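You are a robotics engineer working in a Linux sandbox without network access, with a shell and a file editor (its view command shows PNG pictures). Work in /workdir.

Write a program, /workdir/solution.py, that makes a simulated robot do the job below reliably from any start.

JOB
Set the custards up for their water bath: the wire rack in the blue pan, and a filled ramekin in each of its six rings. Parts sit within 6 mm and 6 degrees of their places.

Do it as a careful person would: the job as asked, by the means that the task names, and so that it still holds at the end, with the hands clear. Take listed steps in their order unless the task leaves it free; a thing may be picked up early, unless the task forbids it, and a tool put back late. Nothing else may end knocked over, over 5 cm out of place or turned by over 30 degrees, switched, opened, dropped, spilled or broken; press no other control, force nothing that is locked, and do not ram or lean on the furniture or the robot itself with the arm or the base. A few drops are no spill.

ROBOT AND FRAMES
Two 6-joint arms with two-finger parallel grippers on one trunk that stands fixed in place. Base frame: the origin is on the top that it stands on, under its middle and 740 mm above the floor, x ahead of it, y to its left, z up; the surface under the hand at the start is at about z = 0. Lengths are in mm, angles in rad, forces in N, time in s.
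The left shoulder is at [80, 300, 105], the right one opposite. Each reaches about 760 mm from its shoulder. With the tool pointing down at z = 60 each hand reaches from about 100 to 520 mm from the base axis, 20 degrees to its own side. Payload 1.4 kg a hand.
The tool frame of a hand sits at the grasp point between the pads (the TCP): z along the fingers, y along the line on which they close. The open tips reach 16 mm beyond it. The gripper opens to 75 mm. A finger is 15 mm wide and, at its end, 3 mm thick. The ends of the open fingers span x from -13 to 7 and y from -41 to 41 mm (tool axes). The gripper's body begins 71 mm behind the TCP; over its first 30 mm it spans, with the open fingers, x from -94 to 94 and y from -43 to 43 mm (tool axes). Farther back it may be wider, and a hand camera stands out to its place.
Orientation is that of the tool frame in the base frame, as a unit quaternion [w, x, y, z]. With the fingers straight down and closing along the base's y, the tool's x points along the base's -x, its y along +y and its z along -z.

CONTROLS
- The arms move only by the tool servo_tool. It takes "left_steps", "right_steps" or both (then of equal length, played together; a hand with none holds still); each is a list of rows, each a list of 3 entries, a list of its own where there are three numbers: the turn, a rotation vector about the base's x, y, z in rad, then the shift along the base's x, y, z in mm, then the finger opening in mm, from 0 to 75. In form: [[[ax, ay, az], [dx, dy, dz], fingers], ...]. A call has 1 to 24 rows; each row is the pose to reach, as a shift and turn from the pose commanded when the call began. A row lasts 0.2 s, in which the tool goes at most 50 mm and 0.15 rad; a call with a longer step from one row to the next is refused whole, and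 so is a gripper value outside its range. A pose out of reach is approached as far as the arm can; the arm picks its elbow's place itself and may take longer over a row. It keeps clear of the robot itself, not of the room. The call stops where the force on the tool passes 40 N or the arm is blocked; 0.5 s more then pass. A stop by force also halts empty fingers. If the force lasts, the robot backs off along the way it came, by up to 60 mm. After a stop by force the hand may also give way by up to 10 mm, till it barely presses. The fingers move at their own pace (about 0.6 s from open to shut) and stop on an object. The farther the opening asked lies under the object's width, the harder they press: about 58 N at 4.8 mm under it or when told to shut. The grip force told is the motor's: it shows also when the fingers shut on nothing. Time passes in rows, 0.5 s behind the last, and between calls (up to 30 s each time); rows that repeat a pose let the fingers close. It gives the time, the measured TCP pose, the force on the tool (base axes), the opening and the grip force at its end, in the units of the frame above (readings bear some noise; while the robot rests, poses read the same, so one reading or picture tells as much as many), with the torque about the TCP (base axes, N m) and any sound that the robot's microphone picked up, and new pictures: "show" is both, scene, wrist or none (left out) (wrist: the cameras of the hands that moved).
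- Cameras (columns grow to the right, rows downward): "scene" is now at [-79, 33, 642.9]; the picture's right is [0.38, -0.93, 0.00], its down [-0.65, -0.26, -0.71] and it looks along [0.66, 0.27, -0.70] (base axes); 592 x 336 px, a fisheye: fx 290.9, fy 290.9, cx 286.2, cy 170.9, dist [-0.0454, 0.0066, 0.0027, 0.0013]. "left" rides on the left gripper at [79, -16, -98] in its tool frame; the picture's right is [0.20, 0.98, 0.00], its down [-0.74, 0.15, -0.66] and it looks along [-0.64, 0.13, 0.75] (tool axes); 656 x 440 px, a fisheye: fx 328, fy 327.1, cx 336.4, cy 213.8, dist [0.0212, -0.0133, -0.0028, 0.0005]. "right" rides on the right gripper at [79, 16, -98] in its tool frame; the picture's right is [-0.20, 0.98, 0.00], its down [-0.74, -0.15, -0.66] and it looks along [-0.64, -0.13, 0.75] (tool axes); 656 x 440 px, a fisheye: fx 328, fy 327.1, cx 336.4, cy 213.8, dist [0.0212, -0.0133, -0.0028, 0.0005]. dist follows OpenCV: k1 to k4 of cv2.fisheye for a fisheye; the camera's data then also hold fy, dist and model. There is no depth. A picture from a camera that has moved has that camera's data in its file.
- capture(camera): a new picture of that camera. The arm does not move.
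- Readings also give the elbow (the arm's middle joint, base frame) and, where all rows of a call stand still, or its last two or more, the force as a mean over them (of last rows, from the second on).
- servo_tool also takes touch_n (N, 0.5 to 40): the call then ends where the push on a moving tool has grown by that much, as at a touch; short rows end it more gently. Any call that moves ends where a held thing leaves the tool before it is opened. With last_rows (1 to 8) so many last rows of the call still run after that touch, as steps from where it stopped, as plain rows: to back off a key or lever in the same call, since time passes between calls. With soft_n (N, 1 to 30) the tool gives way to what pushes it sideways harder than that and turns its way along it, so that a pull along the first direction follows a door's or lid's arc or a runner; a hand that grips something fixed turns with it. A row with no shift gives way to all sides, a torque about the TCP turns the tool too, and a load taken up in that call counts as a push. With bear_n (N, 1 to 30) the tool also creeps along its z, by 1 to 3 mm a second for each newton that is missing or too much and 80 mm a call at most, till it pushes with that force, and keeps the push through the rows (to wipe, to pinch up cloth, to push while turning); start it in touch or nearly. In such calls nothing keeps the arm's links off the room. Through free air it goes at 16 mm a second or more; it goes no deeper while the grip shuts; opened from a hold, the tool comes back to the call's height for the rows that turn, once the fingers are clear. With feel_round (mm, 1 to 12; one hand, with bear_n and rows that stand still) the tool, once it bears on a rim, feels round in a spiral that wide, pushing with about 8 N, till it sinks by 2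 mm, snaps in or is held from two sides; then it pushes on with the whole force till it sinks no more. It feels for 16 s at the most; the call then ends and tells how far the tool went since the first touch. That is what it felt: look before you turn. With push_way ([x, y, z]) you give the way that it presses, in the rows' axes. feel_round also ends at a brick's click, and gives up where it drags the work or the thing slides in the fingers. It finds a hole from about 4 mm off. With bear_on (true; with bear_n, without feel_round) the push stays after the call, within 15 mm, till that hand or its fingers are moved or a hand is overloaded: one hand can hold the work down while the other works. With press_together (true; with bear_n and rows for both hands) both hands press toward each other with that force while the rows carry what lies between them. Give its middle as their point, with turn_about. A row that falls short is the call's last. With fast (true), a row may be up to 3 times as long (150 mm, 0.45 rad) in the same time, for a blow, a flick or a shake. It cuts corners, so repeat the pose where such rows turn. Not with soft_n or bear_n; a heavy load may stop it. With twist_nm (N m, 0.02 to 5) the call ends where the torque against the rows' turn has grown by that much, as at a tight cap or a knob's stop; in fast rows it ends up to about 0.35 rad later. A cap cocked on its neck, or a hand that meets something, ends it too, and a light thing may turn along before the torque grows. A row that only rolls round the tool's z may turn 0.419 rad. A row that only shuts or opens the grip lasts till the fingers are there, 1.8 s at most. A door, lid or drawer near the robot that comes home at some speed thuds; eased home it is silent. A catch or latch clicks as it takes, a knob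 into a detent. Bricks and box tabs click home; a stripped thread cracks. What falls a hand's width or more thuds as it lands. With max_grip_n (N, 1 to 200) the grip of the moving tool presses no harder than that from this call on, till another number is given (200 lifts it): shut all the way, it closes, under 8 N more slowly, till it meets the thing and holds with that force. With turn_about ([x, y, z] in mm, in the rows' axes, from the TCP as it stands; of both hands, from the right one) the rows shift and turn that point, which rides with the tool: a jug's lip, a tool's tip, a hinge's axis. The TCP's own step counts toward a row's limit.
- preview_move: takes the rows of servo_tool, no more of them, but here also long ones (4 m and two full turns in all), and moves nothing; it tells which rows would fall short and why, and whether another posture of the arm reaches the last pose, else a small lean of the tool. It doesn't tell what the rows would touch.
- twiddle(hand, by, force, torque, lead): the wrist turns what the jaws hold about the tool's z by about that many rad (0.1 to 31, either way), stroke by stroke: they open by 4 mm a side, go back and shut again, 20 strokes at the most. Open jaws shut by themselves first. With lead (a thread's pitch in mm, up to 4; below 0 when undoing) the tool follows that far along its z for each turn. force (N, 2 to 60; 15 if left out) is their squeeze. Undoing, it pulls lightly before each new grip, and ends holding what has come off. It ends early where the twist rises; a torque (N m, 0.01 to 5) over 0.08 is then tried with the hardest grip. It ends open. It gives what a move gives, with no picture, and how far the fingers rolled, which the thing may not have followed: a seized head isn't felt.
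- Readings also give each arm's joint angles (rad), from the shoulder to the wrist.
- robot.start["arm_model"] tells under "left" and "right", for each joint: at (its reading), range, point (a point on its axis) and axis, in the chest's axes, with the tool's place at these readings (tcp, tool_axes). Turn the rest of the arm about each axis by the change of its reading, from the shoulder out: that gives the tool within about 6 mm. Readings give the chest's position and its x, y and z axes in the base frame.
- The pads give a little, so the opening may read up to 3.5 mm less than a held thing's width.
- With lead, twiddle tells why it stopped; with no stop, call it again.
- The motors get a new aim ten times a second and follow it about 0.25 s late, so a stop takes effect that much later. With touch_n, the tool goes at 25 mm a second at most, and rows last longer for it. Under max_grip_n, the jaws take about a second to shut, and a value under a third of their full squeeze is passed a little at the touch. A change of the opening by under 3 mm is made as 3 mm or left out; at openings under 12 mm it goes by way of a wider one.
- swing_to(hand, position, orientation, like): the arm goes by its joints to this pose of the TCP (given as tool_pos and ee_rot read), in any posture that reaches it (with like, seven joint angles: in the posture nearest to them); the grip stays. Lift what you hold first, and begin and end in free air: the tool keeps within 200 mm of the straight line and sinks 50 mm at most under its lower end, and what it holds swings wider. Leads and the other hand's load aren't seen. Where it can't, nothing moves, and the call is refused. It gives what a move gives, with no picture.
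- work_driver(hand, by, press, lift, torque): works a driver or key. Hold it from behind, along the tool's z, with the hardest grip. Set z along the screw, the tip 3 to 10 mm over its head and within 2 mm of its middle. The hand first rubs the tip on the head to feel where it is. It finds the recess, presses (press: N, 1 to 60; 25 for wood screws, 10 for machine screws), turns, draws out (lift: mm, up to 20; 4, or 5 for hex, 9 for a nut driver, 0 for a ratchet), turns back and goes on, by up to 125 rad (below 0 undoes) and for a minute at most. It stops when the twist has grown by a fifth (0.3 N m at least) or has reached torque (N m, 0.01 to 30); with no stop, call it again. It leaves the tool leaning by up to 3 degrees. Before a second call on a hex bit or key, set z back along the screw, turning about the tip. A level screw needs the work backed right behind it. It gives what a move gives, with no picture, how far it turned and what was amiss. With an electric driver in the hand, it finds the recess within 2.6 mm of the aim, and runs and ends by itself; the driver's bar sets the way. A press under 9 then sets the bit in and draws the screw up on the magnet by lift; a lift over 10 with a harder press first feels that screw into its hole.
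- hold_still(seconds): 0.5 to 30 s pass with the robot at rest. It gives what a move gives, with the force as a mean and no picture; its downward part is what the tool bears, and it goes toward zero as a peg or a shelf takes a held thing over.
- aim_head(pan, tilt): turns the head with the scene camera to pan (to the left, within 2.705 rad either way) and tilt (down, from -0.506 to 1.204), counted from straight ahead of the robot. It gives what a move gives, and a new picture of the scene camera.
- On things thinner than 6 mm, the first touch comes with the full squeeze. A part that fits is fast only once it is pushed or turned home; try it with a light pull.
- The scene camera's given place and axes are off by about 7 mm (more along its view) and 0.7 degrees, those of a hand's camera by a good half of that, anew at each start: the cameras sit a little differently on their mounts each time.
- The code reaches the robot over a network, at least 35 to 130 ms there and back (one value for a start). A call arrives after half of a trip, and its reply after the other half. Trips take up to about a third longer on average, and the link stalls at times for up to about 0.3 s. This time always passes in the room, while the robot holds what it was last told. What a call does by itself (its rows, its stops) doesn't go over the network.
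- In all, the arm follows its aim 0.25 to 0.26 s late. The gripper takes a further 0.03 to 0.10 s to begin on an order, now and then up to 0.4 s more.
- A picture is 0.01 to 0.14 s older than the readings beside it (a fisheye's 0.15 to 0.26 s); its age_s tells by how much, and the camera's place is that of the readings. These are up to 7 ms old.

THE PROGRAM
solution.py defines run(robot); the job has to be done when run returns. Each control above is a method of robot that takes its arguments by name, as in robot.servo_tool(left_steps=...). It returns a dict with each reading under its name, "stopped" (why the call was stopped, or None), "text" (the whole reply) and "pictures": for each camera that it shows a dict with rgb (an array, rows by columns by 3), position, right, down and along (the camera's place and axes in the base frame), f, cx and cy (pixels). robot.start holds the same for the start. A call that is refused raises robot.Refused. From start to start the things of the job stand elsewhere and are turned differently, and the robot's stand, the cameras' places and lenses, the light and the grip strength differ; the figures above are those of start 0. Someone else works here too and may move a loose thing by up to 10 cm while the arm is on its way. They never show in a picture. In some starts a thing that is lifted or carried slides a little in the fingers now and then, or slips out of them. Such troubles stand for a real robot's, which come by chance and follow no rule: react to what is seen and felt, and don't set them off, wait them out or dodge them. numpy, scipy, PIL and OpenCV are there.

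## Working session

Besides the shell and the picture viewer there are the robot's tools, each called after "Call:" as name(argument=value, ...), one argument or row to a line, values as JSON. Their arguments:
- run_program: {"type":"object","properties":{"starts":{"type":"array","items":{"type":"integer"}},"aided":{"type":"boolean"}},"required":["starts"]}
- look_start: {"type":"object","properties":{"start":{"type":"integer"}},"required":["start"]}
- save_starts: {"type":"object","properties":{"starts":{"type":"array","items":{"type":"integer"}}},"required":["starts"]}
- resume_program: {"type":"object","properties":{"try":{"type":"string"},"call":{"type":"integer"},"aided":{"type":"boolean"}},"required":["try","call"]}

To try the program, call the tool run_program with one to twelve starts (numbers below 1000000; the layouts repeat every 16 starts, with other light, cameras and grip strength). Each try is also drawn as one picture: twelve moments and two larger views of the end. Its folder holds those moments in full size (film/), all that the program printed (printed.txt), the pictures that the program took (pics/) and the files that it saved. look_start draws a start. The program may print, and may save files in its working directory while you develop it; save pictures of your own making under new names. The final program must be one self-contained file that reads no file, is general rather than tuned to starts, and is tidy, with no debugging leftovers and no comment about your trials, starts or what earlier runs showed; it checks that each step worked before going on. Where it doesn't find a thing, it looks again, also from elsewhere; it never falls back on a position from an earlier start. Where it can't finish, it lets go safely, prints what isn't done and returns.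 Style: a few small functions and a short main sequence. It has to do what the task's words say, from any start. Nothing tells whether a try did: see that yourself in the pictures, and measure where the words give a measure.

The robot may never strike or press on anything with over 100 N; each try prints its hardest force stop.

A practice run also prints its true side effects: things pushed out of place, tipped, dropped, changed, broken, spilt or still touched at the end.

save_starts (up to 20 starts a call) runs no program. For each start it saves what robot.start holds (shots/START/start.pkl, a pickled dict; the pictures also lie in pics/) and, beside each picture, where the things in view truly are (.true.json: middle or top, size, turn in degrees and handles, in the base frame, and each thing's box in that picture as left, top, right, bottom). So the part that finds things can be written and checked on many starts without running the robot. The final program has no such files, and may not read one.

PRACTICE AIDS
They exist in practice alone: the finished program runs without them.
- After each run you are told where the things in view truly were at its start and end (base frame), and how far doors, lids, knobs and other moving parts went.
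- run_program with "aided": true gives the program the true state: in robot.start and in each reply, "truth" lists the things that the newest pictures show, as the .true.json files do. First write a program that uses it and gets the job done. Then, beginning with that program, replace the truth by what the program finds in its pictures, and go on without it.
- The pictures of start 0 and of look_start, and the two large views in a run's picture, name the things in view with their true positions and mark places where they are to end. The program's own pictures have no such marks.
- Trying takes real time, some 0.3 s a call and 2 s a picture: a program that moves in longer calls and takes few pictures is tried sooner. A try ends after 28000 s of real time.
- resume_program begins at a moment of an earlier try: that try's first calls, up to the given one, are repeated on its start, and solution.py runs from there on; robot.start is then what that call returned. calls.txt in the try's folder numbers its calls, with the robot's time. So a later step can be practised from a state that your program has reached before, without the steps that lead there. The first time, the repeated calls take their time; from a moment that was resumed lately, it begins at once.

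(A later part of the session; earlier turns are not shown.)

```bash
cd /workdir; ls; wc -l src/*.py dev/*.py; cat src/p1_geom.py
```

```text
dev
pics
runs
shots
solution.py
src
start0
tab.py
  126 src/p1_geom.py
  325 src/p2_vision.py
  162 src/p3_arm.py
  391 src/p4_task.py
   76 dev/base.py
    7 dev/build.py
   19 dev/cam.py
   53 dev/e1.py
   32 dev/e2.py
   20 dev/e3.py
   73 dev/fingerfit.py
   28 dev/kin.py
   27 dev/lib.py
   15 dev/mont.py
   75 dev/rackfit.py
   27 dev/ramfit.py
    8 dev/show.py
   15 dev/t1.py
   39 dev/t10.py
   14 dev/t11.py
   16 dev/t12.py
   20 dev/t13.py
    8 dev/t14.py
   13 dev/t2.py
   17 dev/t3.py
   28 dev/t4.py
   14 dev/t5.py
   12 dev/t6.py
   36 dev/t7.py
   30 dev/t8.py
   28 dev/t9.py
   29 dev/tail.py
    4 dev/v.py
 1787 total
"""Set the wire rack in the blue pan, then a filled ramekin in each of its six rings.

The head camera tells roughly where things are. Every grasp and every setting down is
steered by the hand's camera, which fits outline models of the things to its pictures.
Lengths are in mm, angles in degrees unless named otherwise; poses are 4 x 4 matrices.
"""
from collections import namedtuple
from functools import partial
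from itertools import product

import cv2
import numpy as np
from scipy.optimize import least_squares
from scipy.spatial.transform import Rotation

UP = np.array([0.0, 0.0, 1.0])

# Ramekin: the origin is in the middle of its rim.
RIM_R, WALL_R, LIP_R, FOOT_R, CUP_H, TAPER = 44.0, 42.2, 40.0, 38.0, 49.0, 7.0
CUSTARD_R, CUSTARD_DEPTH = 35.3, 13.4
# Rack and pan: the origin is under the middle, x runs along the long side.
RING_R, RING_Z, BAR_Z, HANDLE_X, HANDLE_Z = 44.75, 28.3, 8.7, 156.0, 88.0
RINGS = [np.array([x, y, 0.0]) for y in (54.0, -54.0) for x in (-108.0, 0.0, 108.0)]
SEAT_Z = 58.5
PAN_X, PAN_Y, PAN_H, PAN_FLANGE, PAN_FLOOR = 172.0, 117.0, 50.0, 7.0, 3.0


# ---------------------------------------------------------------- geometry

def unit(v):
    return v / (np.linalg.norm(v, axis=-1, keepdims=True) + 1e-12)


def turn(vector):
    """Pose that turns by a rotation vector given in degrees."""
    pose = np.eye(4)
    pose[:3, :3] = cv2.Rodrigues(np.radians(np.asarray(vector, float)))[0]
    return pose


def shift(vector):
    pose = np.eye(4)
    pose[:3, 3] = vector
    return pose


def frame(position, axes):
    pose = shift(position)
    pose[:3, :3] = Rotation.from_matrix(np.transpose(axes)).as_matrix()
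    return pose


def inverse(pose):
    return np.linalg.inv(pose)


def apply(pose, points):
    return np.asarray(points) @ pose[:3, :3].T + pose[:3, 3]


def rotation_of(pose):
    return Rotation.from_matrix(pose[:3, :3]).as_rotvec(degrees=True)


def nudged(pose, step):
    """The pose turned about its origin by step[:3] and shifted by step[3:], in base axes."""
    return shift(pose[:3, 3] + step[3:]) @ turn(step[:3]) @ shift(-pose[:3, 3]) @ pose


def step_between(start, end):
    return np.r_[rotation_of(end @ inverse(start)), end[:3, 3] - start[:3, 3]]


def level_pose(position, yaw=0.0):
    return shift(position) @ turn(UP * yaw)


def bearing(vector):
    return np.degrees(np.arctan2(vector[1], vector[0]))


def heading_of(pose):
    return bearing(pose[:3, 0])


def facing(pose, heading, period=0.01):
    """The pose turned about its own z, by a multiple of the period, to face the heading."""
    angle = bearing(pose[:3, :3].T @ turn(UP * heading)[:3, 0])
    return pose @ turn(UP * period * round(angle / period))


def levelled(pose, height):
    return level_pose([*pose[:2, 3], height], heading_of(pose))


def tilt_of(pose):
    return np.degrees(np.arccos(np.clip(pose[2, 2], -1, 1)))


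def gap(a, b):
    """Distance between two poses seen from above."""
    return np.linalg.norm(a[:2, 3] - b[:2, 3])


def box_distance(x, y, half_x, half_y):
    return np.maximum(np.abs(x) - half_x, np.abs(y) - half_y)


def polyline(corners, spacing):
    """Points along a line through the corners, and its direction at each."""
    points, along = [], []
    for a, b in zip(np.array(corners[:-1], float), np.array(corners[1:], float)):
        n = max(1, round(np.linalg.norm(b - a) / spacing))
        points.append(a + np.outer((np.arange(n) + 0.5) / n, b - a))
        along.append(np.tile(unit(b - a), (n, 1)))
    return np.vstack(points), np.vstack(along)


def circle(radius, centre, n=48):
    a = np.arange(n) * 2 * np.pi / n
    return radius * np.c_[np.cos(a), np.sin(a), 0 * a] + centre, np.c_[-np.sin(a), np.cos(a), 0 * a]


def joined(curves):
    return tuple(np.vstack(part) for part in zip(*curves))
```

```bash
cd /workdir; cat src/p2_vision.py
```

```text
class Trouble(Exception):
    """A step did not work out."""


# ---------------------------------------------------------------- pictures

class View:
    """A fisheye picture, the pose of its camera, and a mask of the pixels worth reading."""

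    def __init__(self, picture, pose=None):
        self.pose = stated_pose(picture) if pose is None else pose
        self.focal = np.array([picture["f"], picture.get("fy", picture["f"])])
        self.centre = np.array([picture["cx"], picture["cy"]])
        self.lens = np.r_[np.asarray(picture.get("dist", np.zeros(4)))[::-1], 1.0]
        self.rgb = picture["rgb"]
        self.tone = np.log(self.rgb.astype(np.float32) + 12)
        red, green, blue = cv2.split(self.tone)
        self.bright = (red + green + blue) / 3
        self.creamy = 1.6 * green - blue
        self.blue = blue - red
        lit = cv2.blur(self.rgb.max(axis=2), (5, 5)) > 6
        self.clear = cv2.erode(lit.astype(np.uint8), np.ones((7, 7)), borderValue=0)

    @property
    def eye(self):
        return self.pose[:3, 3]

    def pixels(self, points):
        p = (np.asarray(points) - self.eye) @ self.pose[:3, :3]
        radius = np.hypot(p[..., 0], p[..., 1]) + 1e-9
        angle = np.arctan2(radius, p[..., 2])
        scale = angle * np.polyval(self.lens, np.minimum(angle, 1.5) ** 2) / radius
        return self.centre + self.focal * p[..., :2] * scale[..., None]

    def hide(self, points):
        """Mask out what lies behind the convex hull of these points."""
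        hull = cv2.convexHull(np.round(self.pixels(points)).astype(np.int32))
        cv2.fillConvexPoly(self.clear, hull, 0)


def stated_pose(picture):
    return frame(picture["position"], [picture["right"], picture["down"], picture["along"]])


def read(image, pixels, mode=cv2.INTER_LINEAR):
    return cv2.remap(image, pixels.astype(np.float32), None, mode)


# A probe tells, from the picture's values beside a line, how well an edge or a wire runs there.

def wire_probe(view, at, width):
    left, right = at(view.tone, -width / 2 - 1.3), at(view.tone, width / 2 + 1.3)
    cores = [at(view.tone, width * k) for k in (-0.3, 0, 0.3)]
    apart = [np.mean([np.linalg.norm(c - side, axis=2) for c in cores], axis=0) for side in (left, right)]
    return (np.minimum(*apart) - 0.3 * np.linalg.norm(left - right, axis=2)) / 0.2


def rim_probe(view, at, width):
    core = at(view.bright, 0)
    rises = [core - at(view.bright, side * (width / 2 + 1)) for side in (-1, 1)]
    return (np.minimum(*rises) + 0.5 * np.minimum(np.maximum(*rises), 0.3)) / 0.2


def fall(at, image):
    """Drop of the image's value from the inner to the outer side of the line."""
    return at(image, -1.5) + at(image, -0.7) - at(image, 0.7) - at(image, 1.5)


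def custard_probe(view, at, width):
    return fall(at, view.creamy) / 0.4


def enamel_probe(view, at, width):
    return (fall(at, view.blue) + 0.3 * np.abs(fall(at, view.bright))) / 0.4


def finger_probe(view, at, width):
    change = fall(at, view.tone)
    return np.linalg.norm(change, axis=2) * np.where(change.sum(axis=2) < 0, 1, 0.5) / 0.8


# ---------------------------------------------------------------- outlines of the things

# Points of an outline, directions along it, directions to its outer side, probe and width.
Part = namedtuple("Part", "points along outward probe width")


def part(curve, probe, width=0.0, keep=slice(None)):
    points, along = curve[0][keep], curve[1][keep]
    return Part(points, along, np.cross(along, UP), probe, width)


def sight_line(points, eye, z):
    """Where the lines from the points to the eye pass the height z."""
    return points + (eye - points) * (z - points[:, 2:]) / (eye[2] - points[:, 2:])


def rack_outline(eye):
    wires = [circle(RING_R, ring + UP * RING_Z) for ring in RINGS]
    bars = []
    for s in (-1, 1):
        wires.append(polyline([(-146, s * 102, RING_Z), (146, s * 102, RING_Z)], 8))
        wires.append(polyline([(s * HANDLE_X, -92, RING_Z), (s * HANDLE_X, 92, RING_Z)], 8))
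        for t in (-1, 1):
            wires.append(polyline([(s * HANDLE_X, t * 35, z) for z in (RING_Z + 5, HANDLE_Z - 8)], 5))
            bars.append(polyline([(x, s * 54 + t * 20, BAR_Z) for x in (-140, 140)], 12))
    grips = [polyline([(s * HANDLE_X, y, HANDLE_Z) for y in (-22, 22)], 4) for s in (-1, 1)]
    return [part(joined(wires), wire_probe, 2.8), part(joined(bars), wire_probe, 5.5),
            part(joined(grips), wire_probe, 13.0)]


def pan_outline(eye):
    """The pan's silhouette: its flange, or its foot on the sides where that shows beyond the flange."""
    parts = []
    for x, y, z in ((PAN_X, PAN_Y, PAN_H - 0.5), (PAN_X - 5, PAN_Y - 5, 1)):
        sides = [((x, 16 - y), (x, y - 16)), ((x - 16, y), (16 - x, y)),
                 ((-x, y - 16), (-x, 16 - y)), ((16 - x, -y), (x - 16, -y))]
        points, along = joined([polyline([(*a, z), (*b, z)], 5) for a, b in sides])
        beyond = ((eye - points) * np.cross(along, UP)).sum(axis=1) / (eye[2] - z)
        parts.append(part((points, along), enamel_probe, keep=beyond < 0.35 if z > 1 else beyond > 0.5))
    return parts


def ramekin_outline(eye):
    def radius_at(points, z):
        return np.linalg.norm(sight_line(points, eye, z)[:, :2], axis=1)
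    custard = circle(CUSTARD_R, -UP * CUSTARD_DEPTH, 60)
    lip = circle(LIP_R, [0, 0, 0], 60)
    return [part(custard, custard_probe, keep=radius_at(custard[0], 0) < LIP_R - 1),
            part(lip, custard_probe, keep=radius_at(lip[0], -CUSTARD_DEPTH) < CUSTARD_R - 1),
            part(circle(WALL_R, [0, 0, 0], 72), rim_probe, 3.4)]


def bath_outline(cups, eye):
    """What the pan's wall and the ramekins at these poses leave in sight of the rack, and those ramekins."""
    parts = []
    for piece in rack_outline(eye):
        x, y, _ = sight_line(piece.points, eye, PAN_H - PAN_FLOOR).T
        seen = box_distance(x, y, PAN_X - PAN_FLANGE, PAN_Y - PAN_FLANGE) < -2
        for cup, depth in product(cups, (0, 15, 30, 45)):
            centre = cup[:3, 3] - UP * depth
            seen &= (np.linalg.norm(sight_line(piece.points, eye, centre[2]) - centre, axis=1)
                     > RIM_R + 1.5 - depth / 8) | (piece.points[:, 2] > centre[2])
        seen |= piece.points[:, 2] > SEAT_Z
        parts.append(part(piece, piece.probe, piece.width, seen))
    for cup in cups:
        for piece in ramekin_outline(apply(inverse(cup), eye)):
            parts.append(part((apply(cup, piece.points), piece.along @ cup[:3, :3].T), piece.probe, piece.width))
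    return parts


FINGER_BACK = [(7.0, 2.5, 16), (8.2, 6.8, -12.2), (8.5, 18.1, -40)]
FINGER_FACE = [(7.0, 0, 16), (-5.1, 0, 16), (-24.3, 0, -10), (-45.6, 0, -42)]


def finger_points(corners, side, opening):
    return (np.array(corners) + [0, opening / 2, 0]) * [1, side, 1]


def finger_outline(opening):
    """The edges of both fingers that the hand's camera sees against the room, in the tool frame."""
    parts = []
    for side in (-1, 1):
        for corners, outward in ((FINGER_BACK, side), (FINGER_FACE, -side)):
            points, along = polyline(finger_points(corners, side, opening), 3)
            parts.append(Part(points, along, np.tile([0, outward, 0], (len(points), 1)), finger_probe, 0.0))
    return parts


def hide_fingers(view, tool, opening):
    root = [(14, 32, -52), (14, 32, -72), (14, -2, -72), (-48, -2, -72), (9, 4, 18), (-7, -1, 18)]
    for side in (-1, 1):
        view.hide(apply(tool, finger_points(FINGER_BACK + FINGER_FACE + root, side, opening)))


def hide_ramekin(view, pose):
    view.hide(apply(pose, np.vstack([circle(RIM_R + 2, UP)[0], circle(FOOT_R + 2, -UP * CUP_H)[0]])))


# ---------------------------------------------------------------- fitting outlines to pictures

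Fit = namedtuple("Fit", "pose match count")
LOOSE, CLOSE, AFAR = (6, 6, 20, 12), (1.5, 2, 8, 6), (5, 5, 20, 6)


def find_edges(view, pose, piece, spread):
    """For each visible point of the piece: where the picture shows it, the normal there, and a weight."""
    points = apply(pose, piece.points)
    pixels = view.pixels(points)
    along = unit(view.pixels(apply(pose, piece.points + piece.along)) - pixels)
    normal = along[:, ::-1] * [1, -1]
    outer = view.pixels(apply(pose, piece.points + piece.outward)) - pixels
    normal *= np.where((normal * outer).sum(axis=1) < 0, -1, 1)[:, None]
    width = piece.width * view.focal[0] / np.linalg.norm(points - view.eye, axis=1)[:, None]
    offsets = np.linspace(-2, 2, 41) * max(spread, 2)

    def at(image, aside):
        line = pixels[:, None] + (offsets + aside)[..., None] * normal[:, None]
        return sum(read(image, line + k * along[:, None]) for k in (-1.5, 0, 1.5)) / 3

    answer = piece.probe(view, at, width)
    best = np.argmax(answer * np.exp(-0.5 * (offsets / max(spread, 2)) ** 2), axis=1)
    found = pixels + offsets[best, None] * normal
    seen = read(view.clear, pixels[None], cv2.INTER_NEAREST)[0] > 0
    weight = np.clip(answer[np.arange(len(best)), best] - 0.25, 0, 1) * read(view.clear, found[None], cv2.INTER_NEAREST)[0]
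    return piece.points[seen], found[seen], normal[seen], weight[seen]


def fit(view, outline, guess, slack, spread=10.0):
    """Pull an outline onto the picture from a guess that is good to slack (tilt, turn, place, height).

    Gives the pose, the share of the visible outline that the picture bears out, and its count of points.
    """
    pose, stiffness = guess, np.diag(np.repeat(2 / np.array(slack), [2, 1, 2, 1]))
    for reach in np.r_[np.geomspace(spread * view.focal[0] / np.linalg.norm(guess[:3, 3] - view.eye), 2, 6), 2]:
        pieces = [p for p in outline(apply(inverse(pose), view.eye)) if len(p.points)]
        if not pieces:
            return Fit(guess, 0.0, 0)
        points, found, normal, weight = map(np.concatenate, zip(*[find_edges(view, pose, p, reach) for p in pieces]))

        def misses(candidate):
            return ((view.pixels(apply(candidate, points)) - found) * normal).sum(axis=1)

        slope = np.array([misses(nudged(pose, 0.01 * e)) - misses(pose) for e in np.eye(6)]).T / 0.01
        for _ in range(5):
            miss = misses(pose)
            trust = np.sqrt(weight / (1 + (3 * miss / reach) ** 2))
            rows = np.vstack([slope * trust[:, None], stiffness])
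            wanted = -np.r_[miss * trust, stiffness @ step_between(guess, pose)]
            pose = nudged(pose, np.linalg.lstsq(rows, wanted, rcond=None)[0])
    good = np.minimum(2 * weight, 1) * (np.abs(misses(pose)) < 1.5)
    return Fit(pose, good.sum() / max(len(good), 1), good.sum())



def best_fit(view, outline, guesses, slack, spread=10.0):
    fits = [fit(view, outline, guess, slack, spread) for guess in guesses]
    return max(fits, key=lambda found: found.count * found.match ** 2, default=Fit(np.eye(4), 0.0, 0))


# ---------------------------------------------------------------- searching pictures

def wire_distance(x, y):
    rings = [np.abs(np.hypot(x - ring[0], y - ring[1]) - RING_R) for ring in RINGS]
    return np.min(rings + [np.abs(box_distance(x, y, HANDLE_X, 102))], axis=0)


def thin_lines(view):
    plain = np.log(cv2.medianBlur(view.rgb, 15).astype(np.float32) + 12)
    return np.minimum(np.linalg.norm(view.tone - plain, axis=2), 0.3)


# Seen from above at the height level, a thing's shade is higher where shape(x, y) is below zero
# than in a band around that. size bounds it; yaws are the turns to try; a turn by period leaves it alike.
Thing = namedtuple("Thing", "name outline shade shape band level size yaws period")
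PAN = Thing("pan", pan_outline, lambda view: np.clip(view.blue, 0, 0.6),
            lambda x, y: np.abs(box_distance(x, y, PAN_X, PAN_Y) + 15) - 15, 25, 45, 235, range(-180, 0, 6), 180)
RACK = Thing("rack", rack_outline, thin_lines,
             lambda x, y: wire_distance(x, y) - 4, 8, RING_Z, 200, range(-90, 90, 3), 180)
RAMEKIN = Thing("ramekin", ramekin_outline, lambda view: view.creamy,
                lambda x, y: np.hypot(x, y) - 30, 20, -CUSTARD_DEPTH, 54, [0], 0.01)


def candidates(view, thing, centre, radius, count):
    """The level poses within radius of the centre that look most like the thing."""
    cell = 3.0
    span, reach = (np.arange(-(r // cell), r // cell + 1) * cell for r in (radius + thing.size, thing.size))
    x, y = np.meshgrid(span, span)
    ground = centre + np.dstack([x, y, np.full_like(x, thing.level)])
    pixels = view.pixels(ground)
    valid = np.float32(read(view.clear, pixels, cv2.INTER_NEAREST) * (unit(view.eye - ground)[..., 2] > 0.25))
    shade = read(thing.shade(view), pixels) * valid

    def mean_under(mask):
        kernel = np.float32(mask / mask.sum())
        cover = cv2.filter2D(valid, -1, kernel)
        return cv2.filter2D(shade, -1, kernel) / np.maximum(cover, 0.01), np.maximum(cover, 0)

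    scores = []
    for yaw in thing.yaws:
        local = np.dstack(np.meshgrid(reach, reach)) @ turn(UP * yaw)[:2, :2]
        distance = thing.shape(local[..., 0], local[..., 1])
        inner, inner_cover = mean_under(distance < 0)
        outer, outer_cover = mean_under((distance >= 0) & (distance < thing.band))
        scores.append((inner - outer) * np.sqrt(np.minimum(inner_cover, outer_cover)))
    score, yaws, poses = np.array(scores) * (np.hypot(x, y) < radius), np.array(thing.yaws), []
    while len(poses) < count and score.max() > 0:
        k, i, j = np.unravel_index(np.argmax(score), score.shape)
        poses.append(level_pose(centre + [x[i, j], y[i, j], 0], yaws[k]))
        score[np.abs(yaws - yaws[k]) < 15] *= np.hypot(x - x[i, j], y - y[i, j]) > 45
    return poses


def leanings(pose):
    return [nudged(pose, np.r_[x, y, 0, 0, 0, 0]) for x, y in ((0, 0), (11, 0), (-11, 0), (0, 11), (0, -11))]


def locate(view, thing, guess, radius=40, slack=CLOSE):
    """The pose of a thing last known at the guess; if it is not there, it is sought within the radius."""
    found = fit(view, thing.outline, guess, slack)
    if found.match < 0.8:
        near = [facing(pose, heading_of(guess), thing.period) for pose in candidates(view, thing, guess[:3, 3], radius, 5)]
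        other = best_fit(view, thing.outline, leanings(guess) + near, LOOSE)
        note("   search", thing.name, found.match, int(found.count), "->", other.match, int(other.count))  # dev
        if other.match > found.match + 0.1 and other.count > found.count:
            found = other
    snap(thing.name, view, [(thing.outline, found.pose)]); note(thing.name, found.match, int(found.count), p6(found.pose), "d", step_between(guess, found.pose))  # dev
    if found.match < 0.6 or found.count < 35:
        raise Trouble(f"cannot see the {thing.name}")
    return facing(found.pose, heading_of(guess), thing.period)


def ramekins_in(view, centre, radius, tries, slack):
    """The poses of the ramekins that the picture shows within the radius of the centre."""
    cups = []
    for guess in candidates(view, RAMEKIN, np.r_[centre[:2], CUP_H + 5], radius, tries):
        found = fit(view, ramekin_outline, guess, slack)
        if 0.25 < found.match < 0.9:
            found = best_fit(view, ramekin_outline, leanings(guess), slack)
        if found.match > 0.72 and found.count > 55 and all(gap(found.pose, cup) > 60 for cup in cups):
            cups.append(found.pose)
        if found.match > 0.66: note("   cup?", found.match, int(found.count), p6(found.pose))  # dev
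    snap("cups", view, [(ramekin_outline, cup) for cup in cups])  # dev
    return cups
```

```bash
cd /workdir; cat src/p3_arm.py
```

```text
# ---------------------------------------------------------------- the arms

JOINTS = [0, 1, 3, 4, 5, 6]
POINTING_DOWN = turn([0, 180, 0])
MM_PER_DEGREE = np.array([3, 3, 3, 1, 1, 1])

# A thing seen in the tool frame, the true height of its origin if known, and whether
# it is the thing of the sighting before.
Sighting = namedtuple("Sighting", "joints pose height again")


class Arm:
    """One arm, its camera, and a running estimate of how far its joints' readings are off."""

    def __init__(self, robot, side):
        self.robot, self.side, self.reading = robot, side, robot.start
        model, chest = robot.start["arm_model"][side], robot.start["chest position"]
        self.rest, self.limits = (np.degrees(model[key])[JOINTS] for key in ("at", "range"))
        self.axes = unit(np.array(model["axis"])[JOINTS])
        self.points = np.array(model["point"])[JOINTS] + chest
        self.rest_tool = frame(np.add(model["tcp"], chest), model["tool_axes"])
        self.base = shift(self.points[0] * [1, 1, 0])
        self.errors = np.zeros(9)
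        self.sightings = []
        self.opening = self.width
        self.held = np.eye(4)
        self.mount = self.measure_mount(robot.start["pictures"][side])

    @property
    def joints(self):
        return np.degrees(self.reading[self.side + "_joint angles"])[JOINTS]

    @property
    def width(self):
        return self.reading[self.side + "_grip_width"]

    @property
    def tool(self):
        return self.true_tool(self.joints, self.errors)

    @property
    def load(self):
        """The pose of what the hand holds; of the tool, if it holds nothing."""
        return self.tool @ self.held

    def bearing_to(self, pose):
        return bearing(pose[:3, 3] - self.base[:3, 3])

    def chain(self, joints):
        """The tool's pose at these joint angles, and how it changes with each of them."""
        pose, points, axes = np.eye(4), [], []
        for point, axis, angle in zip(self.points, self.axes, joints - self.rest):
            points.append(apply(pose, point))
            axes.append(pose[:3, :3] @ axis)
            link = turn(axis * angle)
            link[:3, 3] = point - link[:3, :3] @ point
            pose = pose @ link
        pose = pose @ self.rest_tool
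        return pose, np.hstack([axes, np.radians(np.cross(axes, pose[:3, 3] - points))]).T

    def true_tool(self, joints, errors):
        return shift(errors[6:]) @ self.chain(joints + errors[:6])[0]

    def solve(self, pose, joints=None, margin=0.5):
        """Joint readings that bring the tool to the pose or near it, and the miss that is left."""
        if joints is None:
            joints = self.rest + np.eye(6)[0] * self.axes[0, 2] * self.bearing_to(pose)
        for _ in range(20):
            reached, slope = self.chain(joints + self.errors[:6])
            miss = step_between(shift(self.errors[6:]) @ reached, pose) * MM_PER_DEGREE
            if np.linalg.norm(miss) < 0.05:
                break
            slope *= MM_PER_DEGREE[:, None]
            step = np.linalg.solve(slope.T @ slope + 0.01 * np.eye(6), slope.T @ miss)
            step *= min(1, 30 / np.abs(step).max())
            joints = np.clip(joints + step, self.limits[:, 0] + margin, self.limits[:, 1] - margin)
        return joints, np.linalg.norm(miss)

    def reaches(self, pose, margin=3.0):
        return self.solve(pose, margin=margin)[1] < 0.5

    def measure_mount(self, picture):
        """The camera's pose in the tool frame, from where its picture shows the fingers."""
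        view = View(picture)
        guesses = [shift(along * view.pose[:3, 2]) @ self.tool for along in (-12, -4, 4, 12)]
        fingers = best_fit(view, lambda eye: finger_outline(self.width), guesses, (0.3, 0.3, 15, 15), 4)
        return inverse(fingers.pose if fingers.match > 0.5 else self.tool) @ view.pose

    def look(self):
        picture = self.robot.capture(camera=self.side)["pictures"][self.side]
        view = View(picture, self.tool @ self.mount)
        hide_fingers(view, self.tool, self.width)
        return view

    def learn(self, pose, height, again):
        """Refine the joints' errors from a level thing just seen; gives its corrected pose."""
        seen = inverse(self.tool) @ pose
        self.sightings = self.sightings[-29:] + [Sighting(self.joints, seen, height, again)]

        def misfit(errors):
            poses = [self.true_tool(s.joints, errors) @ s.pose for s in self.sightings]
            terms = [errors[:6] / [1.5, 1.5, 1.5, 3, 3, 3],
                     (self.true_tool(self.rest, errors) - self.rest_tool)[:3, 3] / 5]
            for s, now, before in zip(self.sightings, poses, poses[:1] + poses):
                terms.append(np.r_[np.degrees(now[:2, 2]) / 0.6, (now[2, 3] - s.height) / 2])
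                if s.again:
                    terms.append(step_between(before, now)[2:5] / [0.6, 2.5, 2.5])
            return np.concatenate(terms)

        self.errors = least_squares(misfit, self.errors, loss="soft_l1", max_nfev=15).x
        note("learn", self.side, self.errors, p6(self.tool @ seen))  # dev
        return self.tool @ seen

    def play(self, path):
        """Drive through these joint readings, a row each."""
        poses = [self.chain(joints)[0] for joints in [self.joints, *path]]
        for first in range(0, len(path), 24):
            steps = [step_between(poses[first], pose) for pose in poses[first + 1:first + 25]]
            rows = [[np.radians(s[:3]).tolist(), s[3:].tolist(), self.opening] for s in steps]
            self.reading = self.robot.servo_tool(**{self.side + "_steps": rows})
            if self.reading["stopped"]:
                raise Trouble(self.reading["stopped"])

    def move(self, pose, pace=25.0):
        """Take the load straight to the pose, by at most pace mm a row."""
        start = self.load
        step = step_between(start, pose)
        length = max(np.linalg.norm(step[3:]), np.linalg.norm(step[:3]) * 6)
        path = [self.joints]
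        for share in eased(length / pace):
            path.append(self.solve(nudged(start, step * share) @ inverse(self.held), path[-1])[0])
        self.play(path[1:])

    def settle(self, pose, pace=15.0, within=2.0):
        """Move to the pose, then take up what the soft joints leave over."""
        self.move(pose, pace)
        for _ in range(3):
            miss = step_between(self.load, pose)
            if np.linalg.norm(miss * [2, 2, 2, 1, 1, 1]) < within:
                break
            self.move(nudged(self.load, 0.7 * miss))

    def swing(self, pose):
        """Take the empty hand to the pose by turning the joints evenly."""
        start, end = self.joints, self.solve(pose)[0]
        probe = [self.chain(joints)[0] for joints in np.linspace(start, end, 9)]
        steps = np.array([step_between(a, b) for a, b in zip(probe, probe[1:])])
        rows = 8 * max(np.linalg.norm(steps[:, :3], axis=1).max() / 7.5, np.linalg.norm(steps[:, 3:], axis=1).max() / 44)
        self.play([start + (end - start) * share for share in eased(rows)])

    def set_fingers(self, opening):
        self.opening, self.held = opening, np.eye(4)
        self.play([self.joints] * 4)


def eased(rows):
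    """Shares of a way, a row each, that start and end gently and never step over 1 / rows."""
    count = int(np.ceil(rows)) + 2
    steps = np.minimum(np.minimum(np.arange(count), np.arange(count)[::-1]) + 1, 3.0)
    return np.r_[np.cumsum(steps) / steps.sum(), 1.0]
```

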